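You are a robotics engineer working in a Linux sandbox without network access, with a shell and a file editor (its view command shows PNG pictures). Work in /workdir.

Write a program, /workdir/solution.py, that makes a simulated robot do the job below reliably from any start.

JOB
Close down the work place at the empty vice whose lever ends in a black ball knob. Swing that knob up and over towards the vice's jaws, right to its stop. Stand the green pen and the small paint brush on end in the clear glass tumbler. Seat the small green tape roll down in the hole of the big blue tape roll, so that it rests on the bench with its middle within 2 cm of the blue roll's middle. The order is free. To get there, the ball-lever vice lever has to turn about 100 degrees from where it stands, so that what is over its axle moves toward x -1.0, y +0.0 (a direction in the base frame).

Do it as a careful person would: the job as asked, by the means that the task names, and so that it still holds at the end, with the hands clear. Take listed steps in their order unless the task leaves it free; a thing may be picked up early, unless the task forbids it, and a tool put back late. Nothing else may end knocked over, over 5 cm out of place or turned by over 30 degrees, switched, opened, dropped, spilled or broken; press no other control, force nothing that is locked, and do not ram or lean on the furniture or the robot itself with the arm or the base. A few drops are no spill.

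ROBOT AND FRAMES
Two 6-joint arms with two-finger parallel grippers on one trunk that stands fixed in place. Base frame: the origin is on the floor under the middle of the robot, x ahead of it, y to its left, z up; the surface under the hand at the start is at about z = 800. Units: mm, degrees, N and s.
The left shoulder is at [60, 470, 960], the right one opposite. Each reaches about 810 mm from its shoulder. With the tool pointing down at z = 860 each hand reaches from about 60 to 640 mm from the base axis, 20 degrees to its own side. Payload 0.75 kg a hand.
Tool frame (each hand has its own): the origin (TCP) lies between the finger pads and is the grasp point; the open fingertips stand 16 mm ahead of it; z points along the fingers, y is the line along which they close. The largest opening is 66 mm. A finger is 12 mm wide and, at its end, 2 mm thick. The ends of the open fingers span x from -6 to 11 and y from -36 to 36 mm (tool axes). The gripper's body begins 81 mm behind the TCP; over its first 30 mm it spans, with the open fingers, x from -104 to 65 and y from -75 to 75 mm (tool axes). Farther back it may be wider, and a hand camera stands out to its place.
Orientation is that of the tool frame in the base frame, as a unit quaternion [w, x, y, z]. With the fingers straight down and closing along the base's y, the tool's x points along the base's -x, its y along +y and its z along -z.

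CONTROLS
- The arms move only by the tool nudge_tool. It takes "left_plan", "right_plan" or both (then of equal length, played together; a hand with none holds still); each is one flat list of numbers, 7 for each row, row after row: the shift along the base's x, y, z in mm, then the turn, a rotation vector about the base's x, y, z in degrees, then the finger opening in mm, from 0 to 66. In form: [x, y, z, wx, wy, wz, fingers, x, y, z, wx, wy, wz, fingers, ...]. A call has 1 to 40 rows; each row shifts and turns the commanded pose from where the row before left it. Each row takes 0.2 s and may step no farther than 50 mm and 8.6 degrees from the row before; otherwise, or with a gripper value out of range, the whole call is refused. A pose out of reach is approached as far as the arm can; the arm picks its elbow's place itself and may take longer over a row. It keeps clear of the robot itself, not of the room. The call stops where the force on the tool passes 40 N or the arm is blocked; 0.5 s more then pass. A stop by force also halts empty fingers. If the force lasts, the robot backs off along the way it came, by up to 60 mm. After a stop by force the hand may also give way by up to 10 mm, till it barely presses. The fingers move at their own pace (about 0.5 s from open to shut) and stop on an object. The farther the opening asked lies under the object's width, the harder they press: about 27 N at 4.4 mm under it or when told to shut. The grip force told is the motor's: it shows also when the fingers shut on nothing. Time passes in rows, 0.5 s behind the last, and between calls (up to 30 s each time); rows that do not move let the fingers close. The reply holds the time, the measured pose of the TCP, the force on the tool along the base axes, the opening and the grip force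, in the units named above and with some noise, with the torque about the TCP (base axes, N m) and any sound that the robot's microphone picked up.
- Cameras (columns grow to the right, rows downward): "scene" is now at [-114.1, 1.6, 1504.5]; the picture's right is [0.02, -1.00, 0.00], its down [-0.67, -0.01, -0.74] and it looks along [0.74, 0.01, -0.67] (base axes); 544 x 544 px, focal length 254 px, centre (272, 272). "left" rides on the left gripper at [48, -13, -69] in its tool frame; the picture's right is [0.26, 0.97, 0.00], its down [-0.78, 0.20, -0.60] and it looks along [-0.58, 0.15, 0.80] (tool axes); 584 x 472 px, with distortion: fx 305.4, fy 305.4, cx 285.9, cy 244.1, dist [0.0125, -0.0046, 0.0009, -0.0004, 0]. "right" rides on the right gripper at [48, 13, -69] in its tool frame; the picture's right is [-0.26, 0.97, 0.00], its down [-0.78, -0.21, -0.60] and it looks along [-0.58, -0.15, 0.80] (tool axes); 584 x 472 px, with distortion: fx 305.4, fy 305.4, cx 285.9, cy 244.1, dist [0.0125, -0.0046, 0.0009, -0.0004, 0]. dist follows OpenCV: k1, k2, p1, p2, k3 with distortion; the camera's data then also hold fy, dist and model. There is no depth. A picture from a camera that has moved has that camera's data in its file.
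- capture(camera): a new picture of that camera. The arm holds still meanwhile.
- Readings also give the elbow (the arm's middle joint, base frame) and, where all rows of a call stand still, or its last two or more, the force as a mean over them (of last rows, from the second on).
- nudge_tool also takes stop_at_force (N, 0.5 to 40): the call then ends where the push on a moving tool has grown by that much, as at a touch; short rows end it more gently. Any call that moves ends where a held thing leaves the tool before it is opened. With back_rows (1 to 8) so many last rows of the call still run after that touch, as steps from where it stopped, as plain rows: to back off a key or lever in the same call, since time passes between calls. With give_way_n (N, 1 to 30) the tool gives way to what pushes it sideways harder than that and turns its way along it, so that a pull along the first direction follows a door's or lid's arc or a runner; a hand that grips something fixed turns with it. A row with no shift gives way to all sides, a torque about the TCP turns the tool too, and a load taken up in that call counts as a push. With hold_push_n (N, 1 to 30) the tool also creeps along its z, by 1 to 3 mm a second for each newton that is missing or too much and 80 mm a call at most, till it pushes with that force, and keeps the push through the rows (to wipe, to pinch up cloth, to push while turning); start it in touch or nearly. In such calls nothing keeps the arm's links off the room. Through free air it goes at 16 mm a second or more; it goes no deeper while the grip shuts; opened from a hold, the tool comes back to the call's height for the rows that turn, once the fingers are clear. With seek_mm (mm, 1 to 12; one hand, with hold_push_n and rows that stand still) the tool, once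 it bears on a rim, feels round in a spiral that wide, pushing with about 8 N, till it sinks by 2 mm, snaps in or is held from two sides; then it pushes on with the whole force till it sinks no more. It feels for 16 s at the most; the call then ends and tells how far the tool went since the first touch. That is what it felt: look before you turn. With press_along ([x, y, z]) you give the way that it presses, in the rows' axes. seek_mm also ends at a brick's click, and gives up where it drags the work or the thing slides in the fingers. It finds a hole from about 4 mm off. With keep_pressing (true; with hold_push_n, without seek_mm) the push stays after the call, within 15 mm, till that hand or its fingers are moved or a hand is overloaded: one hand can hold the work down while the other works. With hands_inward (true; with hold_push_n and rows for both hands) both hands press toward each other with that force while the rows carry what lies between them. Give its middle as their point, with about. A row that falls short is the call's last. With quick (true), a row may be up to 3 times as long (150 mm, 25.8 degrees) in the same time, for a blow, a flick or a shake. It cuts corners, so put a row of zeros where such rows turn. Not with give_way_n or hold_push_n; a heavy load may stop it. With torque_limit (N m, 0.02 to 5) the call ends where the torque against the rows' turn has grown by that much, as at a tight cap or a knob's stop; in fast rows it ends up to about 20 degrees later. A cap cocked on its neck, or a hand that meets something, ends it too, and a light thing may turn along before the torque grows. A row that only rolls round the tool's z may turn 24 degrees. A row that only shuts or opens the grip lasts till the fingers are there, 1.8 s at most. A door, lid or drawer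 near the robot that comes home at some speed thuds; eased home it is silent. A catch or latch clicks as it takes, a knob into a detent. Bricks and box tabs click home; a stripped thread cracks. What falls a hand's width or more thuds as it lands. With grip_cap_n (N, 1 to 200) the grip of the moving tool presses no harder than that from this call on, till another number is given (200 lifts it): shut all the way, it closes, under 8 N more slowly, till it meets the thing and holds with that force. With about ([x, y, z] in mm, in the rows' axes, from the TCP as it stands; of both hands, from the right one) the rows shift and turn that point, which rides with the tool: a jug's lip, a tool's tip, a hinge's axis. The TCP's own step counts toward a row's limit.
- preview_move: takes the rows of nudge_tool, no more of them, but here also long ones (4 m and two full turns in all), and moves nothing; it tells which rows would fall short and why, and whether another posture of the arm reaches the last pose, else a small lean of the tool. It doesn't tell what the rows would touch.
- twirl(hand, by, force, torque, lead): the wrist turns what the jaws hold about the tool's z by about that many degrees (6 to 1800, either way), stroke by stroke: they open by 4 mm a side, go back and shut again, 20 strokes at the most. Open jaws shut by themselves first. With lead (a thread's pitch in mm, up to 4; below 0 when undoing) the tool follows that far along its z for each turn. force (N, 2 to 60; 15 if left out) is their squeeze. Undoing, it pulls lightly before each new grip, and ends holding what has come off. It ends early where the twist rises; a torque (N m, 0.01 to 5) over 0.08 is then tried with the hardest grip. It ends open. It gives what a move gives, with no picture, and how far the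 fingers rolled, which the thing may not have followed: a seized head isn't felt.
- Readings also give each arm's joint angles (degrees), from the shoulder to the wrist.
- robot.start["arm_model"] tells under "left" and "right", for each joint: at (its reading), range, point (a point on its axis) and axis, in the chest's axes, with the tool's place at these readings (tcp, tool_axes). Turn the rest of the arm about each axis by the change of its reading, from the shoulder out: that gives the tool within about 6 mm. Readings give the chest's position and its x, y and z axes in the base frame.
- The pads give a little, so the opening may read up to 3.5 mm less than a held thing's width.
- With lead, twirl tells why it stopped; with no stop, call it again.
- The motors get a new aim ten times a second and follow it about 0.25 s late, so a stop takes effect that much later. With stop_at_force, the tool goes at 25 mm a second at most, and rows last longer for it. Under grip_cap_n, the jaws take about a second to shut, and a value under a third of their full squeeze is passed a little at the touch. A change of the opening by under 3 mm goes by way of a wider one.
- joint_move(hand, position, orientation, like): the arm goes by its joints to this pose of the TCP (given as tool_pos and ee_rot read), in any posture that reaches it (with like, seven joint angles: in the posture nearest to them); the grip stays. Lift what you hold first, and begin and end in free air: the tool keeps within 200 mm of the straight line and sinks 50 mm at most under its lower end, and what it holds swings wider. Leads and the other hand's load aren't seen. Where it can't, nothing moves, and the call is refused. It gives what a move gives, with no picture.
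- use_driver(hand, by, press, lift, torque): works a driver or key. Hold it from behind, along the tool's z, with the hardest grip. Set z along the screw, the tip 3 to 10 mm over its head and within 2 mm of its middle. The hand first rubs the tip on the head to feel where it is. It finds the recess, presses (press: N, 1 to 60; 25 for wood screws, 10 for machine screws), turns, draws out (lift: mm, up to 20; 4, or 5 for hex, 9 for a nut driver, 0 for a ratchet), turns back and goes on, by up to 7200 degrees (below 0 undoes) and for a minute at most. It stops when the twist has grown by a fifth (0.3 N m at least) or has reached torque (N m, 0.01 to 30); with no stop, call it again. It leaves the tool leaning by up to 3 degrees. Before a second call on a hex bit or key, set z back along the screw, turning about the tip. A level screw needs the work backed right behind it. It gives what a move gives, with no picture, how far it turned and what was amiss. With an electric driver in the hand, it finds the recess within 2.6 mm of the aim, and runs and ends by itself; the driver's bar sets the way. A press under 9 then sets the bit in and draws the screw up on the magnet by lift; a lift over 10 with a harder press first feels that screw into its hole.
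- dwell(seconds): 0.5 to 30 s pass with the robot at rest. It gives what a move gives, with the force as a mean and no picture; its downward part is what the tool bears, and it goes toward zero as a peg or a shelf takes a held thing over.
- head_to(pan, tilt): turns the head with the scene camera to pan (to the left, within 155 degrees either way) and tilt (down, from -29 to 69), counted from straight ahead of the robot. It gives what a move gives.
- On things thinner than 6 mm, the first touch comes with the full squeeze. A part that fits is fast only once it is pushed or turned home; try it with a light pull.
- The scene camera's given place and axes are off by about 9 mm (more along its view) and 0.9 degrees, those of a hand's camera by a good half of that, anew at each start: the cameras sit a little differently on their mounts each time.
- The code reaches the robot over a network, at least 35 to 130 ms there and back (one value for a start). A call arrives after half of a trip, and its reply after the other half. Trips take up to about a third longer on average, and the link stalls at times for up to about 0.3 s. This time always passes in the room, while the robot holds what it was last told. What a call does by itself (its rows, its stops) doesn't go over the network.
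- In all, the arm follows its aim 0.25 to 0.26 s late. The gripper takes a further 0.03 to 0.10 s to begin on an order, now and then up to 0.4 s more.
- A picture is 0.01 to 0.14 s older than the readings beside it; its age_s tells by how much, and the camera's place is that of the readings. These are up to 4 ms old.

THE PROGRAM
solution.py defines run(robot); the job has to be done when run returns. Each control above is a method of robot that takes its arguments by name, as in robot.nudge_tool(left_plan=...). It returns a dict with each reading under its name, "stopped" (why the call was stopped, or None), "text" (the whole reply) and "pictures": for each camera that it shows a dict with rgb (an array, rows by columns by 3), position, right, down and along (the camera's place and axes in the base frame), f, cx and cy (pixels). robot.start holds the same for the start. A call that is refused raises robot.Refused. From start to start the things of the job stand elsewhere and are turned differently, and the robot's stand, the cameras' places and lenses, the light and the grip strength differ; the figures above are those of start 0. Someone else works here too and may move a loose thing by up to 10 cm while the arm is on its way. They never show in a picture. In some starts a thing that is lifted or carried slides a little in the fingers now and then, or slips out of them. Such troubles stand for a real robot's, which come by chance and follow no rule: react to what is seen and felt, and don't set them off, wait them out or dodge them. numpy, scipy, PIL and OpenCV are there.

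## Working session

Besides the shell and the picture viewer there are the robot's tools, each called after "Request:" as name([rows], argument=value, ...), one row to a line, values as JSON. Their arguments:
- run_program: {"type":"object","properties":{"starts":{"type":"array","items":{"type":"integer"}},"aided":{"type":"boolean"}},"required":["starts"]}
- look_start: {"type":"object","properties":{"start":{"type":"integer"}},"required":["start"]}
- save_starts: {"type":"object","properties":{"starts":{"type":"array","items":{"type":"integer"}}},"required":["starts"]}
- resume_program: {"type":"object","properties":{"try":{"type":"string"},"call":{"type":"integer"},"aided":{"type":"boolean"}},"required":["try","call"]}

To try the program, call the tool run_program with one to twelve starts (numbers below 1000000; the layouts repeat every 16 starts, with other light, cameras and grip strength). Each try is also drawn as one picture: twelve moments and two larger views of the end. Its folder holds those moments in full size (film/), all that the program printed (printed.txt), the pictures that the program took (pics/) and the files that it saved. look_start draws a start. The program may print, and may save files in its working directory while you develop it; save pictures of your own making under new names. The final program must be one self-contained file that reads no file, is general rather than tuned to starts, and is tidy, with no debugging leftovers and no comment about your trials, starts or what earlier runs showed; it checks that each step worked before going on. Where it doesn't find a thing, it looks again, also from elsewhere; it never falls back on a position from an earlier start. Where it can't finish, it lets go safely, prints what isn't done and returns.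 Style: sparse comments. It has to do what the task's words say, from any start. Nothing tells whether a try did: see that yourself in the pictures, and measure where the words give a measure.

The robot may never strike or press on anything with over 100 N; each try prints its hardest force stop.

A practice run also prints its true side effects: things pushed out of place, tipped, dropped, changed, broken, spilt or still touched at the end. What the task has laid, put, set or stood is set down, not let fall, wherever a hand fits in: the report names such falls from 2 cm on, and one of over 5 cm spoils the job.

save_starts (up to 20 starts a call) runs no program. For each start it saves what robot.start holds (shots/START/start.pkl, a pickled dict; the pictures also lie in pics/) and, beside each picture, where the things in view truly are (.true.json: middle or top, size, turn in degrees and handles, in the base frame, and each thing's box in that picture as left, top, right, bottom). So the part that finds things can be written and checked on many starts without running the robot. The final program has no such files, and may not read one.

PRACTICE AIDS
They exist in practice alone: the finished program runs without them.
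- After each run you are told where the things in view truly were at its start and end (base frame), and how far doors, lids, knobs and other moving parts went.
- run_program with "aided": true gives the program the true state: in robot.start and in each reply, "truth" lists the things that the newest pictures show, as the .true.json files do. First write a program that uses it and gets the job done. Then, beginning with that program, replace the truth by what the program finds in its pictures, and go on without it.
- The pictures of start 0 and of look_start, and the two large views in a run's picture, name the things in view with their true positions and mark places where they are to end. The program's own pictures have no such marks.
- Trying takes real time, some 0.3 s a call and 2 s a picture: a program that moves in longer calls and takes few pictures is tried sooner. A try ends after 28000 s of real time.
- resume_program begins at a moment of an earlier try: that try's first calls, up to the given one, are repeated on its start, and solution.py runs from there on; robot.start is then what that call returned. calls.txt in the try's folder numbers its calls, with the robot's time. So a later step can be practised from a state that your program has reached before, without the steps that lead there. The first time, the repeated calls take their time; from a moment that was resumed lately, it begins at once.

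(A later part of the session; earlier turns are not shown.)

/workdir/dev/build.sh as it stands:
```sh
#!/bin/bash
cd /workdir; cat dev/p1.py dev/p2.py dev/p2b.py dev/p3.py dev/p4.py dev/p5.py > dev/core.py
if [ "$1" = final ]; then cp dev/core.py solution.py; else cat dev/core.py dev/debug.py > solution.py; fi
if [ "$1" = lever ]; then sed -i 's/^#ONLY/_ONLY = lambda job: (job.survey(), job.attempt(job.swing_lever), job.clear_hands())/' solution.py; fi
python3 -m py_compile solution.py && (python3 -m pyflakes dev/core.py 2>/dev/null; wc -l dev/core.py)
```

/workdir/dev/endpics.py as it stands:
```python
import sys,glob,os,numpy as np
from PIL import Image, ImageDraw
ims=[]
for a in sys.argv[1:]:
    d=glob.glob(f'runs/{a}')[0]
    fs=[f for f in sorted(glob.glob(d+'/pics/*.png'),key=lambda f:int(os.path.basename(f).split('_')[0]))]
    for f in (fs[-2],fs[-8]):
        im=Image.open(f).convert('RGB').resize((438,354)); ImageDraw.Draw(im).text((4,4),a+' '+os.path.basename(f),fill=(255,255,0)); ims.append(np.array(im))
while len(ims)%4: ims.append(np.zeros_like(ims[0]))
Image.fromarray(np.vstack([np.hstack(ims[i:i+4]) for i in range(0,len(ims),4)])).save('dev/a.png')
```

```bash
cd /workdir && cp dev/bak029/solution_final.py solution.py; for s in 76 85; do grep "row ang\|squeeze" runs/030_start$s/dbg.txt | cut -c1-200; done
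```

```text
 63   squeeze (0,) o 31.3 gf 27.4 shift [-0.6  1.7  1.6]
 64   row ang 35.3 rad 196.6 q [ 26.3  57.4  47.3 130.   21.5 -94.9] step [-0.3 -0.1 -0.2 -3.4  0.4  2.9] aim-q [  -8 -348  -69  -16   37    8] F [ 0  2 -6] T [-0.11, 0.25, -0.43]
 65   row ang 36.6 rad 196.4 q [ 25.8  56.9  47.1 123.5  22.8 -90. ] step [-0.6 -0.4 -0.2 -6.4  1.3  4.9] aim-q [  -2 -377  -68  -43   38   34] F [11 10 -9] T [-0.28, 0.43, -0.75]
 66   row ang 38.3 rad 196.3 q [ 25.3  56.1  47.2 118.   23.9 -86.4] step [-0.4 -0.8  0.1 -5.5  1.1  3.6] aim-q [ -11 -369 -106 -157   54  180] F [ 25  17 -12] T [-0.24, 0.33, -0.75]
 67   row ang 40.4 rad 196.2 q [ 24.8  55.3  46.9 110.5  25.3 -80.9] step [-0.5 -0.9 -0.2 -7.4  1.4  5.5] aim-q [  -8 -354 -105  -76   39  138] F [ 22  14 -11] T [-0.27, 0.15, -0.77]
 68   row ang 42.1 rad 195.9 q [ 24.3  54.6  46.3 103.   26.6 -75. ] step [-0.5 -0.7 -0.6 -7.5  1.3  5.9] aim-q [ -12 -353  -69   20   31   47] F [ 6  6 -8] T [-0.27, 0.09, -0.82]
 69   row ang 43.6 rad 195.8 q [ 24.   53.9  46.   97.8  27.8 -71.2] step [-0.3 -0.7 -0.3 -5.2  1.2  3.8] aim-q [ -28 -356  -59 -100   30  156] F [ 6  7 -8] T [-0.32, 0.03, -0.92]
 70   row ang 45.6 rad 195.6 q [ 23.8  53.   45.8  92.6  29.1 -67.7] step [-0.2 -0.9 -0.2 -5.3  1.3  3.5] aim-q [ -27 -343  -65    9   60   54] F [ 7  6 -8] T [-0.19, -0.1, -0.71]
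 71   row ang 47.3 rad 195.4 q [ 23.6  52.4  45.6  89.   30.6 -65.6] step [-0.2 -0.6 -0.3 -3.6  1.4  2.1] aim-q [ -28 -358  -65  -33   79   73] F [ 8  7 -8] T [-0.15, -0.06, -0.81]
 72   row ang 49.2 rad 195.3 q [ 23.3  51.7  45.2  84.6  32.3 -63. ] step [-0.2 -0.7 -0.4 -4.4  1.8  2.6] aim-q [ -26 -362  -51   -1   67   43] F [12  9 -9] T [-0.09, -0.1, -0.76]
 73   row ang 51.1 rad 194.9 q [ 23.2  51.   45.   81.2  33.9 -61.5] step [-0.1 -0.7 -0.2 -3.4  1.6  1.5] aim-q [ -34 -369  -55  -68   72  116] F [16 11 -8] T [-0.11, -0.08, -0.81]
 74   row ang 53.2 rad 194.8 q [ 23.1  50.2  44.3  76.7  35.8 -58.8] step [-0.1 -0.7 -0.6 -4.6  1.8  2.7] aim-q [ -42 -371  -18   -4   49   56] F [ 7  7 -9] T [0.05, -0.24, -0.48]
 75   row ang 55.0 rad 194.2 q [ 23.1  49.5  44.1  73.   37.3 -57. ] step [-0.  -0.8 -0.3 -3.7  1.5  1.8] aim-q [ -10 -369  -23   35   57   22] F [ 6  7 -8] T [-0.02, -0.26, -0.74]
 76   row ang 56.7 rad 194.2 q [ 23.1  48.8  43.8  70.3  38.7 -55.8] step [-0.  -0.6 -0.3 -2.7  1.4  1.2] aim-q [  -3 -385  -24  -25   77   52] F [14  8 -8] T [0.1, -0.18, -0.64]
 77   row ang 58.9 rad 193.8 q [ 23.2  47.9  43.6  66.5  40.3 -53.9] step [ 0.1 -1.  -0.2 -3.8  1.6  1.9] aim-q [ -12 -366  -36   25   73    9] F [14  8 -8] T [0.16, -0.3, -0.47]
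 78   row ang 61.0 rad 193.4 q [ 23.3  46.9  43.8  63.9  41.9 -53.2] step [ 0.1 -1.   0.2 -2.6  1.6  0.7] aim-q [ -15 -346  -83  -46   73   90] F [25 14 -4] T [0.0, -0.28, -0.71]
 79   row ang 61.8 rad 193.4 q [ 23.4  46.7  43.4  62.4  42.6 -52.5] step [ 0.1 -0.2 -0.4 -1.6  0.7  0.8] aim-q [ -23 -361  -63  -54   81   86] F [35 18 -4] T [0.26, -0.17, -0.42]
 80   row ang 62.4 rad 193.3 q [ 23.5  46.4  43.3  61.3  43.2 -51.9] step [ 0.  -0.2 -0.1 -1.   0.6  0.6] aim-q [ -26 -350  -53    0   47   51] F [ 2  5 -8] T [0.06, -0.36, -0.72]
 81   row ang 62.6 rad 193.3 q [ 23.5  46.4  43.3  61.3  43.4 -52. ] step [-0.  -0.  -0.  -0.1  0.2 -0.1] aim-q [ -25 -348  -49    5   30   61] F [ 4  6 -9] T [0.05, -0.36, -0.73]
 82   squeeze (66.0,) o 66.0 gf 0.1 shift [ 0.3 -0.6  0.4]
 63   squeeze (0,) o 30.0 gf 33.2 shift [-1.7  3.1  3. ]
 64   row ang 34.5 rad 194.7 q [ 24.7  59.5  42.2 130.8  21.  -85.5] step [-0.2 -0.5  0.4 -3.   0.2  2.4] aim-q [ -15 -319  -59   27   63  -19] F [ 22  13 -10] T [-0.12, 0.18, -0.11]
 65   row ang 35.6 rad 194.7 q [ 24.3  59.   42.3 126.4  22.1 -82.3] step [-0.4 -0.4  0.1 -4.4  1.1  3.2] aim-q [ -18 -350  -68 -126   89   98] F [ 29  18 -13] T [-0.07, 0.43, -0.57]
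 66   row ang 37.2 rad 194.5 q [ 23.8  58.4  42.3 119.7  23.6 -77.2] step [-0.5 -0.6 -0.1 -6.7  1.5  5.1] aim-q [  -7 -362  -58  -47   68   32] F [ 22  14 -11] T [-0.3, 0.39, -0.83]
 67   row ang 38.4 rad 194.0 q [ 23.4  57.8  42.2 114.7  24.8 -73.6] step [-0.4 -0.6 -0.  -5.1  1.2  3.6] aim-q [ -10 -378  -56 -126   77  105] F [ 22  13 -11] T [-0.15, 0.33, -0.74]
 68   row ang 40.5 rad 193.8 q [ 23.   56.8  42.4 108.3  26.3 -69.3] step [-0.4 -1.   0.2 -6.4  1.5  4.3] aim-q [  -7 -346  -74  -66   55  106] F [ 31  16 -12] T [-0.11, 0.13, -0.72]
 69   row ang 42.2 rad 193.3 q [ 22.7  55.8  42.5 102.2  27.3 -64.9] step [-0.2 -1.   0.1 -6.1  1.   4.4] aim-q [ -22 -319  -82  -23   81   90] F [16 10 -8] T [-0.25, 0.17, -0.87]
 70   row ang 43.5 rad 193.0 q [ 22.4  55.4  42.1  97.8  28.8 -61.9] step [-0.3 -0.4 -0.4 -4.4  1.6  3.1] aim-q [ -15 -348  -91  -31   73   80] F [ 6  5 -9] T [-0.19, 0.06, -0.83]
 71   row ang 45.2 rad 192.4 q [ 22.2  54.7  42.   94.1  30.4 -59.6] step [-0.2 -0.7 -0.1 -3.7  1.5  2.3] aim-q [ -12 -354 -101  -38   83   69] F [ 22  11 -10] T [-0.13, 0.05, -0.81]
 72   row ang 47.1 rad 192.1 q [ 21.9  53.9  42.1  91.   32.2 -58.3] step [-0.3 -0.8  0.1 -3.   1.8  1.2] aim-q [  -4 -349 -131 -118   66  165] F [21 11 -8] T [0.03, -0.11, -0.52]
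 73   row ang 49.2 rad 191.8 q [ 21.8  53.   41.9  86.2  33.8 -55.4] step [-0.1 -0.9 -0.2 -4.9  1.6  2.9] aim-q [  -8 -328 -130  -12   65   96] F [ 8  6 -9] T [-0.12, -0.03, -0.81]
 74   row ang 50.9 rad 191.2 q [ 21.7  52.   42.2  83.2  35.  -54. ] step [-0.  -0.9  0.3 -3.   1.2  1.5] aim-q [ -22 -308 -180  -95  107  170] F [15  8 -8] T [-0.05, -0.18, -0.67]
 75   row ang 52.6 rad 190.8 q [ 21.6  51.5  41.6  79.4  36.9 -51.7] step [-0.1 -0.5 -0.6 -3.8  1.9  2.3] aim-q [ -16 -326 -144  -58   80  121] F [19 10 -7] T [0.08, -0.13, -0.58]
 76   row ang 54.7 rad 190.4 q [ 21.6  50.7  41.5  76.1  38.6 -50. ] step [-0.  -0.8 -0.1 -3.3  1.7  1.7] aim-q [  19 -313 -159  -33   69   94] F [ 6  4 -9] T [0.07, -0.14, -0.55]
 77   row ang 56.3 rad 190.1 q [ 21.5  50.2  41.   73.   40.2 -48.4] step [-0.  -0.5 -0.5 -3.1  1.6  1.6] aim-q [  25 -332 -139  -34   71   77] F [12  8 -8] T [0.0, -0.14, -0.74]
 78   row ang 57.9 rad 189.5 q [ 21.6  49.8  40.3  70.1  42.  -47. ] step [ 0.  -0.4 -0.7 -2.9  1.8  1.4] aim-q [  29 -362 -102  -54   52   79] F [37 15 -5] T [0.08, 0.01, -0.41]
 79   row ang 58.7 rad 189.0 q [ 21.7  49.2  40.7  68.5  42.4 -46.5] step [ 0.1 -0.6  0.4 -1.6  0.3  0.6] aim-q [  24 -372 -169 -208  182  165] F [8 7 0] T [0.0, -0.12, -0.79]
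 80   row ang 59.8 rad 188.7 q [ 21.8  48.6  40.8  66.6  43.1 -45.6] step [ 0.1 -0.6  0.1 -1.9  0.7  0.9] aim-q [  15 -348 -194 -170  191  145] F [15 10  0] T [0.05, -0.25, -0.53]
 81   row ang 60.1 rad 188.4 q [ 21.9  48.4  40.7  65.9  43.4 -45.2] step [ 0.1 -0.1 -0.  -0.7  0.3  0.4] aim-q [  10 -345 -194 -150  185  128] F [10  7 -1] T [0.19, -0.19, -0.3]
 82   row ang 60.2 rad 188.3 q [ 21.8  48.4  40.7  65.9  43.5 -45.2] step [-0.  -0.  -0.  -0.   0.1 -0.1] aim-q [  11 -344 -192 -148  177  134] F [11  7 -1] T [0.15, -0.24, -0.36]
 83   squeeze (66.0,) o 65.7 gf 0.0 shift [  3.6  -1.3 -12.3]
```

```bash
cd /workdir && dev/build.sh final && cmp solution.py runs/029_start74/solution.py && echo identical
```

```text
1475 dev/core.py
identical
```

Request:
run_program(starts=[86,87,88,89,90,91,92,93,94,95,96,97])

```text
start 86: the program ran to its end; ended at 462 s after 266 calls; force stops 0; side effects: none; picture: runs/031_start86/film.png
truly, at the start (base frame, mm): ball-lever vice lever middle [620.0, 113.0, 924.0], turned to 100.0 degrees (shut 0.0, open 100.0); green pen middle [456.0, -143.0, 804.0], turned -69.0 degrees; tumbler middle [294.0, -15.0, 846.0], turned 39.0 degrees; paint brush middle [296.0, -332.0, 806.0], turned -66.0 degrees; insulating tape middle [249.0, 363.0, 809.0], turned -179.0 degrees; ball-lever vice jaw middle [433.0, 113.0, 879.0], slid to -12.0 (shut -14.0, open 2.0); masking tape middle [343.0, 250.0, 812.0], turned -180.0 degrees; insulation slip middle [394.0, 165.0, 800.0], turned 170.0 degrees; wound stator middle [522.0, 409.0, 935.0], turned 91.0 degrees; wound stator middle [478.0, 408.0, 898.0], turned -179.0 degrees; wound stator middle [566.0, 408.0, 972.0], turned -90.0 degrees; wound stator middle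 [434.0, 409.0, 861.0], turned 179.0 degrees; wound stator middle [390.0, 408.0, 824.0], turned -89.0 degrees; insulation slip middle [509.0, -36.0, 800.0], turned 160.0 degrees; wound stator middle [566.0, 407.0, 898.0], turned 90.0 degrees; wound stator middle [522.0, 409.0, 861.0], turned 178.0 degrees
truly, at the end (base frame, mm): ball-lever vice lever middle [526.0, 113.0, 925.0], turned to -6.0 degrees (shut 0.0, open 100.0); tumbler middle [294.0, -15.0, 846.0], turned 39.0 degrees; paint brush middle [277.0, -6.0, 876.0], turned -29.0 degrees; insulating tape middle [342.0, 246.0, 809.0], turned -168.0 degrees; slotted stator middle [391.0, -610.0, 908.0], turned -117.0 degrees; wound stator middle [471.0, 500.0, 898.0], turned -88.0 degrees; wound stator middle [514.0, 500.0, 935.0], turned 179.0 degrees; wound stator middle [427.0, 499.0, 861.0], turned -91.0 degrees; wound stator middle [478.0, 408.0, 898.0], turned -179.0 degrees; wound stator middle [434.0, 409.0, 861.0], turned 179.0 degrees; wound stator middle [522.0, 409.0, 935.0], turned 91.0 degrees; wound stator middle [558.0, 500.0, 972.0], turned -92.0 degrees; wound stator middle [383.0, 500.0, 824.0], turned -90.0 degrees; wound stator middle [390.0, 408.0, 824.0], turned -89.0 degrees; wound stator middle [566.0, 408.0, 972.0], turned -90.0 degrees; slotted stator middle [395.0, -610.0, 836.0], turned -170.0 degrees
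truly, parts that move: ball-lever vice lever turns from 0 (shut) to 100 (open) degrees: 100 at the start, -6 to 100 on the way, -6 at the end; ball-lever vice jaw slides from -14 (shut) to 2 (open) mm: -12 at the start, -12 to 0.7 on the way, 0.7 at the end; red-grip vice lever turns from 0 (shut) to 100 (open) degrees: -0.8 at the start, -0.8 to -0.8 on the way, -0.8 at the end; spray trigger turns from 0 (shut) to 20 (open) degrees: -0 at the start, -0 to -0 on the way, -0 at the end
the pen is not in the hand
The work place is closed down.

start 87: the program ran to its end; ended at 468 s after 273 calls; force stops 1, the hardest at 40 N; side effects: none; picture: runs/031_start87/film.png
truly, at the start (base frame, mm): ball-lever vice lever middle [620.0, 113.0, 924.0], turned to 100.0 degrees (shut 0.0, open 100.0); green pen middle [371.0, -144.0, 804.0], turned -15.0 degrees; tumbler middle [419.0, -40.0, 846.0], turned -33.0 degrees; paint brush middle [285.0, -234.0, 806.0], turned 23.0 degrees; insulating tape middle [257.0, 450.0, 809.0], turned -171.0 degrees; ball-lever vice jaw middle [433.0, 113.0, 879.0], slid to -12.0 (shut -14.0, open 2.0); masking tape middle [329.0, 255.0, 812.0], turned 180.0 degrees; insulation slip middle [394.0, 165.0, 800.0], turned 170.0 degrees; wound stator middle [478.0, 408.0, 898.0], turned -179.0 degrees; wound stator middle [522.0, 408.0, 935.0], turned 91.0 degrees; wound stator middle [434.0, 409.0, 861.0], turned 179.0 degrees; wound stator middle [566.0, 408.0, 972.0], turned -90.0 degrees; wound stator middle [390.0, 408.0, 824.0], turned -89.0 degrees; insulation slip middle [509.0, -36.0, 800.0], turned 160.0 degrees; wound stator middle [522.0, 408.0, 861.0], turned 178.0 degrees; wound stator middle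 [566.0, 407.0, 898.0], turned 89.0 degrees
truly, at the end (base frame, mm): ball-lever vice lever middle [526.0, 113.0, 925.0], turned to -6.0 degrees (shut 0.0, open 100.0); tumbler middle [419.0, -40.0, 846.0], turned -33.0 degrees; paint brush middle [405.0, -27.0, 876.0], turned -43.0 degrees; insulating tape middle [327.0, 256.0, 809.0], turned -170.0 degrees; slotted stator middle [391.0, -610.0, 908.0], turned -117.0 degrees; wound stator middle [471.0, 500.0, 898.0], turned -88.0 degrees; wound stator middle [514.0, 500.0, 935.0], turned 179.0 degrees; wound stator middle [427.0, 499.0, 861.0], turned -91.0 degrees; wound stator middle [478.0, 408.0, 898.0], turned -179.0 degrees; wound stator middle [434.0, 409.0, 861.0], turned 179.0 degrees; wound stator middle [522.0, 408.0, 935.0], turned 91.0 degrees; wound stator middle [558.0, 500.0, 972.0], turned -92.0 degrees; wound stator middle [383.0, 499.0, 824.0], turned -90.0 degrees; wound stator middle [390.0, 408.0, 824.0], turned -89.0 degrees; wound stator middle [566.0, 408.0, 972.0], turned -90.0 degrees; slotted stator middle [394.0, -610.0, 836.0], turned -170.0 degrees
truly, parts that move: ball-lever vice lever turns from 0 (shut) to 100 (open) degrees: 100 at the start, -6 to 100 on the way, -6 at the end; ball-lever vice jaw slides from -14 (shut) to 2 (open) mm: -12 at the start, -12 to 0.7 on the way, 0.7 at the end; spray trigger turns from 0 (shut) to 20 (open) degrees: -0 at the start, -0 to -0 on the way, -0 at the end; red-grip vice lever turns from 0 (shut) to 100 (open) degrees: -0.8 at the start, -0.8 to -0.8 on the way, -0.8 at the end
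the brush has moved
the right arm stopped: stopped in row 2 (right hand): the force on the tool passed its limit at 40 N (the readings are from after the stop); the commanded pose is now the measured one
The work place is closed down.

start 88: the program ran to its end; ended at 454 s after 254 calls; force stops 0; side effects: none; picture: runs/031_start88/film.png
truly, at the start (base frame, mm): ball-lever vice lever middle [620.0, 113.0, 924.0], turned to 100.0 degrees (shut 0.0, open 100.0); green pen middle [420.0, -131.0, 804.0], turned -92.0 degrees; tumbler middle [305.0, 39.0, 846.0], turned -109.0 degrees; paint brush middle [323.0, -364.0, 806.0], turned 173.0 degrees; insulating tape middle [247.0, 363.0, 809.0], turned 53.0 degrees; ball-lever vice jaw middle [433.0, 113.0, 879.0], slid to -12.0 (shut -14.0, open 2.0); insulation slip middle [394.0, 165.0, 800.0], turned 170.0 degrees; masking tape middle [389.0, 253.0, 812.0], turned -180.0 degrees; insulation slip middle [509.0, -36.0, 800.0], turned 160.0 degrees; wound stator middle [478.0, 408.0, 898.0], turned -179.0 degrees; insulation slip middle [543.0, -139.0, 800.0], turned -160.0 degrees; wound stator middle [434.0, 409.0, 861.0], turned 179.0 degrees; wound stator middle [522.0, 409.0, 935.0], turned 91.0 degrees; wound stator middle [390.0, 408.0, 824.0], turned -89.0 degrees
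truly, at the end (base frame, mm): ball-lever vice lever middle [526.0, 113.0, 925.0], turned to -6.0 degrees (shut 0.0, open 100.0); green pen middle [279.0, 35.0, 873.0], turned -56.0 degrees; tumbler middle [305.0, 39.0, 846.0], turned -108.0 degrees; paint brush middle [291.0, 52.0, 876.0], turned -41.0 degrees; insulating tape middle [387.0, 251.0, 809.0], turned 67.0 degrees; slotted stator middle [391.0, -610.0, 908.0], turned -117.0 degrees; wound stator middle [471.0, 500.0, 898.0], turned -88.0 degrees; wound stator middle [514.0, 500.0, 935.0], turned 179.0 degrees; wound stator middle [427.0, 499.0, 861.0], turned -91.0 degrees; wound stator middle [478.0, 408.0, 898.0], turned -179.0 degrees; wound stator middle [434.0, 409.0, 861.0], turned 179.0 degrees; wound stator middle [522.0, 409.0, 935.0], turned 91.0 degrees; wound stator middle [558.0, 500.0, 972.0], turned -92.0 degrees; wound stator middle [383.0, 500.0, 824.0], turned -90.0 degrees; wound stator middle [390.0, 408.0, 824.0], turned -89.0 degrees; wound stator middle [566.0, 408.0, 972.0], turned -90.0 degrees
truly, parts that move: ball-lever vice lever turns from 0 (shut) to 100 (open) degrees: 100 at the start, -6 to 100 on the way, -6 at the end; ball-lever vice jaw slides from -14 (shut) to 2 (open) mm: -12 at the start, -12 to 0.7 on the way, 0.7 at the end; spray trigger turns from 0 (shut) to 20 (open) degrees: -0 at the start, -0 to -0 on the way, -0 at the end; red-grip vice lever turns from 0 (shut) to 100 (open) degrees: -0.8 at the start, -0.8 to -0.8 on the way, -0.8 at the end
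the brush has moved
The work place is closed down.

start 89: the program ran to its end; ended at 418 s after 225 calls; force stops 0; side effects: none; picture: runs/031_start89/film.png
truly, at the start (base frame, mm): ball-lever vice lever middle [620.0, 213.0, 924.0], turned to 100.0 degrees (shut 0.0, open 100.0); green pen middle [351.0, -97.0, 804.0], turned 11.0 degrees; tumbler middle [412.0, 28.0, 846.0], turned 86.0 degrees; paint brush middle [388.0, -240.0, 806.0], turned -61.0 degrees; insulating tape middle [259.0, 446.0, 809.0], turned 97.0 degrees; slotted stator middle [391.0, -510.0, 908.0], turned -117.0 degrees; ball-lever vice jaw middle [433.0, 213.0, 879.0], slid to -12.0 (shut -14.0, open 2.0); slotted stator middle [395.0, -510.0, 836.0], turned -170.0 degrees; insulation slip middle [394.0, 265.0, 800.0], turned 170.0 degrees; masking tape middle [406.0, 349.0, 812.0], turned -180.0 degrees; wound stator middle [478.0, 508.0, 898.0], turned -179.0 degrees; wound stator middle [522.0, 509.0, 935.0], turned 91.0 degrees; wound stator middle [434.0, 509.0, 861.0], turned 179.0 degrees; wound stator middle [566.0, 508.0, 972.0], turned -90.0 degrees
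truly, at the end (base frame, mm): ball-lever vice lever middle [526.0, 213.0, 925.0], turned to -6.0 degrees (shut 0.0, open 100.0); green pen middle [389.0, 43.0, 874.0], turned -99.0 degrees; tumbler middle [412.0, 28.0, 846.0], turned 86.0 degrees; paint brush middle [409.0, 47.0, 876.0], turned -79.0 degrees; insulating tape middle [406.0, 345.0, 809.0], turned 108.0 degrees; slotted stator middle [391.0, -510.0, 908.0], turned -117.0 degrees; wound stator middle [478.0, 508.0, 898.0], turned -179.0 degrees; wound stator middle [434.0, 509.0, 861.0], turned 179.0 degrees; wound stator middle [522.0, 509.0, 935.0], turned 91.0 degrees; slotted stator middle [395.0, -510.0, 836.0], turned -170.0 degrees; wound stator middle [471.0, 600.0, 898.0], turned -88.0 degrees; wound stator middle [390.0, 508.0, 824.0], turned -89.0 degrees; wound stator middle [566.0, 508.0, 972.0], turned -90.0 degrees; wound stator middle [514.0, 600.0, 935.0], turned 179.0 degrees; wound stator middle [427.0, 599.0, 861.0], turned -91.0 degrees; wound stator middle [558.0, 600.0, 972.0], turned -92.0 degrees
truly, parts that move: ball-lever vice lever turns from 0 (shut) to 100 (open) degrees: 100 at the start, -6 to 100 on the way, -6 at the end; ball-lever vice jaw slides from -14 (shut) to 2 (open) mm: -12 at the start, -12 to 0.7 on the way, 0.7 at the end; spray trigger turns from 0 (shut) to 20 (open) degrees: -0 at the start, -0 to -0 on the way, -0 at the end; red-grip vice lever turns from 0 (shut) to 100 (open) degrees: -0.8 at the start, -0.8 to -0.8 on the way, -0.8 at the end
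The work place is closed down.

start 90: the program ran to its end; ended at 424 s after 226 calls; force stops 0; side effects: none; picture: runs/031_start90/film.png
truly, at the start (base frame, mm): ball-lever vice lever middle [620.0, -87.0, 924.0], turned to 100.0 degrees (shut 0.0, open 100.0); green pen middle [417.0, -280.0, 804.0], turned 133.0 degrees; tumbler middle [306.0, -276.0, 846.0], turned -8.0 degrees; paint brush middle [305.0, -470.0, 806.0], turned 170.0 degrees; insulating tape middle [242.0, 296.0, 809.0], turned -101.0 degrees; ball-lever vice jaw middle [433.0, -87.0, 879.0], slid to -12.0 (shut -14.0, open 2.0); bare core middle [511.0, 536.0, 908.0], turned -167.0 degrees; bare core middle [524.0, 439.0, 908.0], turned -104.0 degrees; wound stator middle [514.0, 300.0, 935.0], turned 179.0 degrees; wound stator middle [471.0, 300.0, 898.0], turned -88.0 degrees; bare core middle [511.0, 537.0, 877.0], turned -110.0 degrees; bare core middle [522.0, 438.0, 877.0], turned -170.0 degrees; wound stator middle [558.0, 300.0, 972.0], turned -92.0 degrees; wound stator middle [427.0, 299.0, 861.0], turned -91.0 degrees; slot tamper middle [387.0, 519.0, 802.0], turned -90.0 degrees; bare core middle [601.0, 520.0, 939.0], turned -115.0 degrees
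truly, at the end (base frame, mm): ball-lever vice lever middle [526.0, -87.0, 925.0], turned to -6.0 degrees (shut 0.0, open 100.0); green pen middle [323.0, -296.0, 873.0], turned -167.0 degrees; tumbler middle [306.0, -276.0, 846.0], turned -8.0 degrees; paint brush middle [325.0, -275.0, 876.0], turned -180.0 degrees; insulating tape middle [399.0, 51.0, 809.0], turned -57.0 degrees; bare core middle [511.0, 536.0, 908.0], turned -167.0 degrees; bare core middle [524.0, 439.0, 908.0], turned -104.0 degrees; slot tamper middle [387.0, 519.0, 802.0], turned -90.0 degrees; wound stator middle [471.0, 300.0, 898.0], turned -88.0 degrees; bare core middle [511.0, 537.0, 877.0], turned -110.0 degrees; wound stator middle [514.0, 300.0, 935.0], turned 179.0 degrees; wound stator middle [427.0, 299.0, 861.0], turned -91.0 degrees; bare core middle [522.0, 438.0, 877.0], turned -170.0 degrees; wound stator middle [558.0, 300.0, 972.0], turned -92.0 degrees; wound stator middle [383.0, 300.0, 824.0], turned -90.0 degrees; insulation slip middle [411.0, 387.0, 800.0], turned -155.0 degrees
truly, parts that move: ball-lever vice lever turns from 0 (shut) to 100 (open) degrees: 100 at the start, -6 to 100 on the way, -6 at the end; ball-lever vice jaw slides from -14 (shut) to 2 (open) mm: -12 at the start, -12 to 0.7 on the way, 0.7 at the end; spray trigger turns from 0 (shut) to 20 (open) degrees: -0 at the start, -0 to -0 on the way, -0 at the end; red-grip vice lever turns from 0 (shut) to 100 (open) degrees: -0.8 at the start, -0.8 to -0.8 on the way, -0.8 at the end; red-grip vice jaw slides from -14 (shut) to 2 (open) mm: 0.1 at the start, 0.1 to 0.1 on the way, 0.1 at the end
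The work place is closed down.

start 91: the program ran to its end; ended at 401 s after 215 calls; force stops 0; side effects: none; picture: runs/031_start91/film.png
truly, at the start (base frame, mm): ball-lever vice lever middle [620.0, -87.0, 924.0], turned to 100.0 degrees (shut 0.0, open 100.0); green pen middle [270.0, -371.0, 804.0], turned -4.0 degrees; tumbler middle [336.0, -168.0, 846.0], turned 65.0 degrees; paint brush middle [334.0, -474.0, 806.0], turned 167.0 degrees; insulating tape middle [283.0, 206.0, 809.0], turned -172.0 degrees; ball-lever vice jaw middle [432.0, -87.0, 879.0], slid to -12.0 (shut -14.0, open 2.0); bare core middle [512.0, 536.0, 908.0], turned -167.0 degrees; bare core middle [524.0, 439.0, 908.0], turned -104.0 degrees; wound stator middle [514.0, 300.0, 935.0], turned 179.0 degrees; wound stator middle [471.0, 300.0, 898.0], turned -88.0 degrees; bare core middle [512.0, 537.0, 877.0], turned -110.0 degrees; bare core middle [522.0, 437.0, 877.0], turned -170.0 degrees; wound stator middle [558.0, 300.0, 972.0], turned -92.0 degrees; wound stator middle [427.0, 299.0, 861.0], turned -91.0 degrees; slot tamper middle [388.0, 519.0, 802.0], turned -90.0 degrees; bare core middle [602.0, 520.0, 939.0], turned -115.0 degrees
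truly, at the end (base frame, mm): ball-lever vice lever middle [526.0, -87.0, 925.0], turned to -6.0 degrees (shut 0.0, open 100.0); green pen middle [308.0, -167.0, 874.0], turned -68.0 degrees; tumbler middle [336.0, -168.0, 846.0], turned 65.0 degrees; paint brush middle [324.0, -153.0, 876.0], turned -50.0 degrees; insulating tape middle [346.0, 51.0, 809.0], turned 160.0 degrees; bare core middle [512.0, 536.0, 908.0], turned -167.0 degrees; bare core middle [524.0, 439.0, 908.0], turned -104.0 degrees; slot tamper middle [388.0, 519.0, 802.0], turned -90.0 degrees; bare core middle [512.0, 537.0, 877.0], turned -110.0 degrees; wound stator middle [471.0, 300.0, 898.0], turned -88.0 degrees; wound stator middle [514.0, 300.0, 935.0], turned 179.0 degrees; wound stator middle [427.0, 299.0, 861.0], turned -91.0 degrees; bare core middle [522.0, 437.0, 877.0], turned -170.0 degrees; insulation slip middle [411.0, 386.0, 800.0], turned -155.0 degrees; wound stator middle [558.0, 300.0, 972.0], turned -92.0 degrees; wound stator middle [383.0, 299.0, 824.0], turned -90.0 degrees
truly, parts that move: ball-lever vice lever turns from 0 (shut) to 100 (open) degrees: 100 at the start, -6 to 100 on the way, -6 at the end; ball-lever vice jaw slides from -14 (shut) to 2 (open) mm: -12 at the start, -12 to 0.7 on the way, 0.7 at the end; red-grip vice lever turns from 0 (shut) to 100 (open) degrees: -0.8 at the start, -0.8 to -0.8 on the way, -0.8 at the end; spray trigger turns from 0 (shut) to 20 (open) degrees: -0 at the start, -0 to -0 on the way, -0 at the end
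The work place is closed down.

start 92: the program ran to its end; ended at 453 s after 245 calls; force stops 0; side effects: none; picture: runs/031_start92/film.png
truly, at the start (base frame, mm): ball-lever vice lever middle [620.0, -87.0, 924.0], turned to 100.0 degrees (shut 0.0, open 100.0); green pen middle [391.0, -452.0, 804.0], turned 61.0 degrees; tumbler middle [366.0, -154.0, 846.0], turned 136.0 degrees; paint brush middle [280.0, -450.0, 806.0], turned -108.0 degrees; insulating tape middle [283.0, 254.0, 809.0], turned -99.0 degrees; bare core middle [512.0, 536.0, 908.0], turned -167.0 degrees; bare core middle [524.0, 439.0, 908.0], turned -104.0 degrees; wound stator middle [514.0, 300.0, 935.0], turned 179.0 degrees; wound stator middle [471.0, 300.0, 898.0], turned -88.0 degrees; bare core middle [512.0, 537.0, 877.0], turned -110.0 degrees; bare core middle [522.0, 437.0, 877.0], turned -170.0 degrees; wound stator middle [558.0, 300.0, 972.0], turned -92.0 degrees; ball-lever vice jaw middle [432.0, -87.0, 879.0], slid to -12.0 (shut -14.0, open 2.0); wound stator middle [427.0, 299.0, 861.0], turned -91.0 degrees; slot tamper middle [388.0, 519.0, 802.0], turned -90.0 degrees; bare core middle [602.0, 520.0, 939.0], turned -115.0 degrees
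truly, at the end (base frame, mm): ball-lever vice lever middle [526.0, -87.0, 925.0], turned to -6.0 degrees (shut 0.0, open 100.0); green pen middle [346.0, -132.0, 877.0], turned -117.0 degrees; tumbler middle [366.0, -154.0, 846.0], turned 136.0 degrees; paint brush middle [364.0, -138.0, 879.0], turned -92.0 degrees; insulating tape middle [433.0, 59.0, 809.0], turned -58.0 degrees; bare core middle [512.0, 536.0, 908.0], turned -167.0 degrees; bare core middle [524.0, 439.0, 908.0], turned -104.0 degrees; slot tamper middle [388.0, 519.0, 802.0], turned -90.0 degrees; wound stator middle [471.0, 300.0, 898.0], turned -88.0 degrees; bare core middle [512.0, 537.0, 877.0], turned -110.0 degrees; wound stator middle [514.0, 300.0, 935.0], turned 179.0 degrees; wound stator middle [427.0, 299.0, 861.0], turned -91.0 degrees; bare core middle [522.0, 437.0, 877.0], turned -170.0 degrees; wound stator middle [558.0, 300.0, 972.0], turned -92.0 degrees; wound stator middle [383.0, 299.0, 824.0], turned -90.0 degrees; insulation slip middle [411.0, 386.0, 800.0], turned -155.0 degrees
truly, parts that move: ball-lever vice lever turns from 0 (shut) to 100 (open) degrees: 100 at the start, -6 to 100 on the way, -6 at the end; ball-lever vice jaw slides from -14 (shut) to 2 (open) mm: -12 at the start, -12 to 0.7 on the way, 0.7 at the end; spray trigger turns from 0 (shut) to 20 (open) degrees: -0 at the start, -0 to -0 on the way, -0 at the end; red-grip vice lever turns from 0 (shut) to 100 (open) degrees: -0.8 at the start, -0.8 to -0.8 on the way, -0.8 at the end; red-grip vice jaw slides from -14 (shut) to 2 (open) mm: 0.1 at the start, 0.1 to 0.1 on the way, 0.1 at the end
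the green roll has moved
The work place is closed down.

start 93: the program ran to its end; ended at 426 s after 243 calls; force stops 0; side effects: none; picture: runs/031_start93/film.png
truly, at the start (base frame, mm): ball-lever vice lever middle [620.0, 113.0, 924.0], turned to 100.0 degrees (shut 0.0, open 100.0); green pen middle [289.0, -111.0, 804.0], turned -81.0 degrees; tumbler middle [414.0, 29.0, 846.0], turned -130.0 degrees; paint brush middle [422.0, -227.0, 806.0], turned -33.0 degrees; insulating tape middle [234.0, 350.0, 809.0], turned 96.0 degrees; slotted stator middle [391.0, -610.0, 908.0], turned -117.0 degrees; ball-lever vice jaw middle [433.0, 113.0, 879.0], slid to -12.0 (shut -14.0, open 2.0); masking tape middle [294.0, 257.0, 812.0], turned -180.0 degrees; slotted stator middle [395.0, -610.0, 836.0], turned -170.0 degrees; insulation slip middle [394.0, 165.0, 800.0], turned 170.0 degrees; wound stator middle [478.0, 408.0, 898.0], turned -179.0 degrees; wound stator middle [522.0, 409.0, 935.0], turned 91.0 degrees; wound stator middle [434.0, 409.0, 861.0], turned 179.0 degrees; wound stator middle [566.0, 408.0, 972.0], turned -90.0 degrees; wound stator middle [390.0, 408.0, 824.0], turned -89.0 degrees; wound stator middle [522.0, 409.0, 861.0], turned 178.0 degrees
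truly, at the end (base frame, mm): ball-lever vice lever middle [526.0, 113.0, 925.0], turned to -6.0 degrees (shut 0.0, open 100.0); green pen middle [426.0, 52.0, 873.0], turned -54.0 degrees; tumbler middle [414.0, 29.0, 846.0], turned -130.0 degrees; paint brush middle [406.0, 47.0, 876.0], turned -67.0 degrees; insulating tape middle [295.0, 261.0, 809.0], turned 93.0 degrees; slotted stator middle [391.0, -610.0, 908.0], turned -117.0 degrees; wound stator middle [471.0, 500.0, 898.0], turned -88.0 degrees; wound stator middle [514.0, 500.0, 935.0], turned 179.0 degrees; wound stator middle [427.0, 499.0, 861.0], turned -91.0 degrees; wound stator middle [478.0, 408.0, 898.0], turned -179.0 degrees; wound stator middle [434.0, 409.0, 861.0], turned 179.0 degrees; wound stator middle [522.0, 409.0, 935.0], turned 91.0 degrees; wound stator middle [558.0, 500.0, 972.0], turned -92.0 degrees; wound stator middle [383.0, 500.0, 824.0], turned -90.0 degrees; wound stator middle [390.0, 408.0, 824.0], turned -89.0 degrees; wound stator middle [566.0, 408.0, 972.0], turned -90.0 degrees
truly, parts that move: ball-lever vice lever turns from 0 (shut) to 100 (open) degrees: 100 at the start, -6 to 100 on the way, -6 at the end; ball-lever vice jaw slides from -14 (shut) to 2 (open) mm: -12 at the start, -12 to 0.7 on the way, 0.7 at the end; red-grip vice lever turns from 0 (shut) to 100 (open) degrees: -0.8 at the start, -0.8 to -0.8 on the way, -0.8 at the end; spray trigger turns from 0 (shut) to 20 (open) degrees: -0 at the start, -0 to -0 on the way, -0 at the end
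the green roll has moved
The work place is closed down.

start 94: the program ran to its end; ended at 435 s after 249 calls; force stops 0; side effects: none; picture: runs/031_start94/film.png
truly, at the start (base frame, mm): ball-lever vice lever middle [620.0, 113.0, 924.0], turned to 100.0 degrees (shut 0.0, open 100.0); green pen middle [429.0, -112.0, 804.0], turned 177.0 degrees; tumbler middle [308.0, 25.0, 846.0], turned -81.0 degrees; paint brush middle [354.0, -211.0, 806.0], turned 16.0 degrees; insulating tape middle [280.0, 393.0, 809.0], turned -144.0 degrees; ball-lever vice jaw middle [433.0, 113.0, 879.0], slid to -12.0 (shut -14.0, open 2.0); masking tape middle [316.0, 206.0, 812.0], turned -180.0 degrees; insulation slip middle [394.0, 165.0, 800.0], turned 170.0 degrees; wound stator middle [522.0, 409.0, 935.0], turned 91.0 degrees; wound stator middle [478.0, 408.0, 898.0], turned -179.0 degrees; wound stator middle [566.0, 408.0, 972.0], turned -90.0 degrees; wound stator middle [434.0, 409.0, 861.0], turned 179.0 degrees; wound stator middle [390.0, 408.0, 824.0], turned -89.0 degrees; insulation slip middle [509.0, -36.0, 800.0], turned 160.0 degrees; wound stator middle [566.0, 407.0, 898.0], turned 90.0 degrees; wound stator middle [522.0, 409.0, 861.0], turned 178.0 degrees
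truly, at the end (base frame, mm): ball-lever vice lever middle [526.0, 113.0, 925.0], turned to -6.0 degrees (shut 0.0, open 100.0); tumbler middle [308.0, 25.0, 846.0], turned -81.0 degrees; paint brush middle [293.0, 37.0, 876.0], turned -37.0 degrees; insulating tape middle [317.0, 205.0, 809.0], turned -146.0 degrees; slotted stator middle [391.0, -610.0, 908.0], turned -117.0 degrees; wound stator middle [471.0, 500.0, 898.0], turned -88.0 degrees; wound stator middle [514.0, 500.0, 935.0], turned 179.0 degrees; wound stator middle [427.0, 499.0, 861.0], turned -91.0 degrees; wound stator middle [478.0, 408.0, 898.0], turned -179.0 degrees; wound stator middle [434.0, 409.0, 861.0], turned 179.0 degrees; wound stator middle [522.0, 409.0, 935.0], turned 91.0 degrees; wound stator middle [558.0, 500.0, 972.0], turned -92.0 degrees; wound stator middle [383.0, 500.0, 824.0], turned -90.0 degrees; wound stator middle [390.0, 408.0, 824.0], turned -89.0 degrees; wound stator middle [566.0, 408.0, 972.0], turned -90.0 degrees; slotted stator middle [395.0, -610.0, 836.0], turned -170.0 degrees
truly, parts that move: ball-lever vice lever turns from 0 (shut) to 100 (open) degrees: 100 at the start, -6 to 100 on the way, -6 at the end; ball-lever vice jaw slides from -14 (shut) to 2 (open) mm: -12 at the start, -12 to 0.7 on the way, 0.7 at the end; spray trigger turns from 0 (shut) to 20 (open) degrees: -0 at the start, -0 to -0 on the way, -0 at the end; red-grip vice lever turns from 0 (shut) to 100 (open) degrees: -0.8 at the start, -0.8 to -0.8 on the way, -0.8 at the end
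the green roll has moved
The work place is closed down.

start 95: the program ran to its end; ended at 447 s after 247 calls; force stops 0; side effects: none; picture: runs/031_start95/film.png
truly, at the start (base frame, mm): ball-lever vice lever middle [620.0, 113.0, 924.0], turned to 100.0 degrees (shut 0.0, open 100.0); green pen middle [293.0, -130.0, 804.0], turned 3.0 degrees; tumbler middle [391.0, 25.0, 846.0], turned 130.0 degrees; paint brush middle [278.0, -304.0, 806.0], turned 173.0 degrees; insulating tape middle [292.0, 368.0, 809.0], turned -31.0 degrees; slotted stator middle [391.0, -610.0, 908.0], turned -117.0 degrees; ball-lever vice jaw middle [433.0, 113.0, 879.0], slid to -12.0 (shut -14.0, open 2.0); masking tape middle [406.0, 248.0, 812.0], turned -180.0 degrees; insulation slip middle [394.0, 165.0, 800.0], turned 170.0 degrees; slotted stator middle [395.0, -610.0, 836.0], turned -170.0 degrees; wound stator middle [522.0, 409.0, 935.0], turned 91.0 degrees; wound stator middle [478.0, 408.0, 898.0], turned -179.0 degrees; wound stator middle [566.0, 408.0, 972.0], turned -90.0 degrees; wound stator middle [434.0, 409.0, 861.0], turned 179.0 degrees; wound stator middle [390.0, 408.0, 824.0], turned -89.0 degrees; wound stator middle [522.0, 409.0, 861.0], turned 178.0 degrees
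truly, at the end (base frame, mm): ball-lever vice lever middle [526.0, 113.0, 925.0], turned to -6.0 degrees (shut 0.0, open 100.0); green pen middle [400.0, 52.0, 877.0], turned 8.0 degrees; tumbler middle [391.0, 25.0, 846.0], turned 130.0 degrees; paint brush middle [409.0, 33.0, 876.0], turned -154.0 degrees; insulating tape middle [409.0, 245.0, 809.0], turned -15.0 degrees; slotted stator middle [391.0, -610.0, 908.0], turned -117.0 degrees; wound stator middle [471.0, 500.0, 898.0], turned -88.0 degrees; wound stator middle [514.0, 500.0, 935.0], turned 179.0 degrees; wound stator middle [427.0, 499.0, 861.0], turned -91.0 degrees; wound stator middle [478.0, 408.0, 898.0], turned -179.0 degrees; wound stator middle [434.0, 409.0, 861.0], turned 179.0 degrees; wound stator middle [522.0, 409.0, 935.0], turned 91.0 degrees; wound stator middle [558.0, 500.0, 972.0], turned -92.0 degrees; wound stator middle [383.0, 500.0, 824.0], turned -90.0 degrees; wound stator middle [390.0, 408.0, 824.0], turned -89.0 degrees; wound stator middle [566.0, 408.0, 972.0], turned -90.0 degrees
truly, parts that move: ball-lever vice lever turns from 0 (shut) to 100 (open) degrees: 100 at the start, -6 to 100 on the way, -6 at the end; ball-lever vice jaw slides from -14 (shut) to 2 (open) mm: -12 at the start, -12 to 0.7 on the way, 0.7 at the end; spray trigger turns from 0 (shut) to 20 (open) degrees: -0 at the start, -0 to -0 on the way, -0 at the end
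the brush has moved
The work place is closed down.

start 96: the program ran to its end; ended at 418 s after 227 calls; force stops 0; side effects: none; picture: runs/031_start96/film.png
truly, at the start (base frame, mm): ball-lever vice lever middle [620.0, 113.0, 924.0], turned to 100.0 degrees (shut 0.0, open 100.0); green pen middle [420.0, -163.0, 804.0], turned 174.0 degrees; tumbler middle [423.0, -9.0, 846.0], turned 10.0 degrees; paint brush middle [245.0, -313.0, 806.0], turned -104.0 degrees; insulating tape middle [290.0, 371.0, 809.0], turned -49.0 degrees; ball-lever vice jaw middle [433.0, 113.0, 879.0], slid to -12.0 (shut -14.0, open 2.0); insulation slip middle [394.0, 165.0, 800.0], turned 170.0 degrees; masking tape middle [422.0, 290.0, 812.0], turned 180.0 degrees; wound stator middle [478.0, 408.0, 898.0], turned -179.0 degrees; wound stator middle [522.0, 408.0, 935.0], turned 91.0 degrees; wound stator middle [434.0, 409.0, 861.0], turned 179.0 degrees; wound stator middle [566.0, 408.0, 972.0], turned -90.0 degrees; wound stator middle [390.0, 408.0, 824.0], turned -89.0 degrees; insulation slip middle [509.0, -36.0, 800.0], turned 160.0 degrees; wound stator middle [522.0, 408.0, 861.0], turned 178.0 degrees; wound stator middle [566.0, 407.0, 898.0], turned 89.0 degrees
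truly, at the end (base frame, mm): ball-lever vice lever middle [526.0, 113.0, 925.0], turned to -6.0 degrees (shut 0.0, open 100.0); green pen middle [438.0, 15.0, 877.0], turned 117.0 degrees; tumbler middle [423.0, -9.0, 846.0], turned 10.0 degrees; paint brush middle [417.0, 9.0, 876.0], turned -72.0 degrees; insulating tape middle [425.0, 291.0, 809.0], turned -79.0 degrees; slotted stator middle [391.0, -610.0, 908.0], turned -117.0 degrees; wound stator middle [471.0, 500.0, 898.0], turned -88.0 degrees; wound stator middle [514.0, 500.0, 935.0], turned 179.0 degrees; wound stator middle [427.0, 499.0, 861.0], turned -91.0 degrees; wound stator middle [478.0, 408.0, 898.0], turned -179.0 degrees; wound stator middle [434.0, 409.0, 861.0], turned 179.0 degrees; wound stator middle [522.0, 408.0, 935.0], turned 91.0 degrees; wound stator middle [558.0, 500.0, 972.0], turned -92.0 degrees; wound stator middle [383.0, 499.0, 824.0], turned -90.0 degrees; wound stator middle [390.0, 408.0, 824.0], turned -89.0 degrees; wound stator middle [566.0, 408.0, 972.0], turned -90.0 degrees
truly, parts that move: ball-lever vice lever turns from 0 (shut) to 100 (open) degrees: 100 at the start, -6 to 100 on the way, -6 at the end; ball-lever vice jaw slides from -14 (shut) to 2 (open) mm: -12 at the start, -12 to 0.7 on the way, 0.7 at the end; spray trigger turns from 0 (shut) to 20 (open) degrees: -0 at the start, -0 to -0 on the way, -0 at the end
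The work place is closed down.

start 97: the program ran to its end; ended at 437 s after 236 calls; force stops 0; side effects: none; picture: runs/031_start97/film.png
truly, at the start (base frame, mm): ball-lever vice lever middle [620.0, 113.0, 924.0], turned to 100.0 degrees (shut 0.0, open 100.0); green pen middle [414.0, -138.0, 804.0], turned -136.0 degrees; tumbler middle [295.0, -107.0, 846.0], turned 64.0 degrees; paint brush middle [357.0, -306.0, 806.0], turned 27.0 degrees; insulating tape middle [300.0, 316.0, 809.0], turned 7.0 degrees; bare core middle [511.0, 736.0, 908.0], turned -167.0 degrees; bare core middle [524.0, 639.0, 908.0], turned -104.0 degrees; slot tamper middle [387.0, 719.0, 802.0], turned -90.0 degrees; wound stator middle [471.0, 500.0, 898.0], turned -88.0 degrees; ball-lever vice jaw middle [433.0, 113.0, 879.0], slid to -12.0 (shut -14.0, open 2.0); wound stator middle [427.0, 499.0, 861.0], turned -91.0 degrees; wound stator middle [514.0, 500.0, 935.0], turned 179.0 degrees; bare core middle [511.0, 737.0, 877.0], turned -110.0 degrees; wound stator middle [383.0, 500.0, 824.0], turned -90.0 degrees; bare core middle [522.0, 638.0, 877.0], turned -170.0 degrees; insulation slip middle [411.0, 587.0, 800.0], turned -155.0 degrees
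truly, at the end (base frame, mm): ball-lever vice lever middle [526.0, 113.0, 925.0], turned to -6.0 degrees (shut 0.0, open 100.0); green pen middle [295.0, -96.0, 867.0], turned -84.0 degrees; tumbler middle [294.0, -107.0, 846.0], turned 64.0 degrees; paint brush middle [269.0, -93.0, 889.0], turned -30.0 degrees; insulating tape middle [284.0, 202.0, 809.0], turned -37.0 degrees; slotted stator middle [391.0, -610.0, 908.0], turned -117.0 degrees; wound stator middle [471.0, 500.0, 898.0], turned -88.0 degrees; wound stator middle [514.0, 500.0, 935.0], turned 179.0 degrees; wound stator middle [427.0, 499.0, 861.0], turned -91.0 degrees; wound stator middle [478.0, 408.0, 898.0], turned -179.0 degrees; wound stator middle [434.0, 409.0, 861.0], turned 179.0 degrees; wound stator middle [522.0, 409.0, 935.0], turned 91.0 degrees; wound stator middle [558.0, 500.0, 972.0], turned -92.0 degrees; wound stator middle [383.0, 500.0, 824.0], turned -90.0 degrees; wound stator middle [390.0, 408.0, 824.0], turned -89.0 degrees; wound stator middle [566.0, 408.0, 972.0], turned -90.0 degrees
truly, parts that move: ball-lever vice lever turns from 0 (shut) to 100 (open) degrees: 100 at the start, -6 to 100 on the way, -6 at the end; ball-lever vice jaw slides from -14 (shut) to 2 (open) mm: -12 at the start, -12 to 0.7 on the way, 0.7 at the end; red-grip vice lever turns from 0 (shut) to 100 (open) degrees: -0.8 at the start, -0.8 to -0.8 on the way, -0.8 at the end; spray trigger turns from 0 (shut) to 20 (open) degrees: -0 at the start, -0 to -0 on the way, -0 at the end
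the brush has moved
The work place is closed down.
```

```bash
cd /workdir; grep -n -B26 -A14 joint_move runs/031_start87/calls.txt | tail -42 | awk -F'[-:]' '{printf "%s | ", $2} END {print ""}'; ls runs/031_start87/pics/*.png | sed 's/.*\///' | tr '\n' ' '; echo; ls runs/031_start87/film; python3 dev/endpics.py 031_start86 031_start87 031_start90 031_start91 031_start92 031_start94
```

```text
 | 107 194.7 s nudge_tool | 108 194.7 s capture | 109 197.2 s nudge_tool | 110 197.2 s capture | 111 200.0 s nudge_tool | 112 200.0 s capture | 113 202.2 s nudge_tool | 114 202.2 s capture | 115 205.0 s nudge_tool | 116 205.1 s capture | 117 208.2 s nudge_tool | 118 208.2 s capture | 119 210.2 s nudge_tool | 120 210.3 s capture | 121 212.9 s nudge_tool | 122 212.9 s capture | 123 215.5 s nudge_tool | 124 216.9 s nudge_tool | 125 216.9 s capture | 126 218.8 s nudge_tool | 127 220.2 s nudge_tool | 128 221.6 s nudge_tool | 129 222.9 s nudge_tool | 130 224.3 s nudge_tool | 131 225.7 s nudge_tool | 132 226.5 s nudge_tool | 133 227.2 s joint_move | 134 229.2 s nudge_tool | 135 231.0 s nudge_tool | 136 234.1 s nudge_tool | 137 234.2 s capture | 138 236.1 s nudge_tool | 139 236.2 s capture | 140 238.3 s nudge_tool | 141 238.4 s capture | 142 243.1 s nudge_tool | 143 243.1 s capture | 144 245.3 s nudge_tool | 145 245.4 s capture | 146 247.6 s nudge_tool | 147 247.6 s capture | 
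000_left.png 000_right.png 000_scene.png 005_scene.png 007_left.png 009_left.png 012_left.png 014_left.png 016_left.png 019_left.png 021_left.png 024_left.png 026_left.png 029_left.png 031_left.png 033_left.png 037_right.png 039_right.png 042_right.png 044_right.png 046_right.png 049_right.png 051_right.png 054_right.png 056_right.png 059_right.png 061_right.png 063_right.png 068_left.png 070_left.png 072_left.png 075_left.png 077_left.png 079_left.png 083_left.png 089_left.png 091_left.png 093_left.png 100_left.png 102_left.png 105_left.png 109_right.png 111_right.png 113_right.png 116_right.png 118_right.png 120_right.png 122_right.png 126_right.png 128_right.png 130_right.png 132_right.png 134_right.png 137_right.png 139_right.png 141_right.png 143_right.png 147_right.png 160_right.png 162_right.png 164_right.png 167_right.png 169_right.png 171_right.png 173_right.png 175_right.png 177_right.png 180_right.png 185_right.png 187_right.png 190_right.png 201_right.png 203_right.png 205_right.png 207_right.png 209_right.png 212_right.png 214_right.png 219_right.png 221_right.png 224_right.png 238_right.png 240_right.png 242_right.png 245_left.png 248_left.png 250_left.png 252_left.png 260_left.png 262_left.png 264_left.png 266_left.png 280_left.png 282_left.png 285_left.png 287_left.png 289_left.png 291_left.png 294_right.png 297_right.png 299_right.png 301_right.png 303_right.png 305_right.png 
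00_0s.png
01_11s.png
02_41s.png
03_63s.png
04_114s.png
05_152s.png
06_182s.png
07_229s.png
08_271s.png
09_320s.png
10_400s.png
11_468s.png
```

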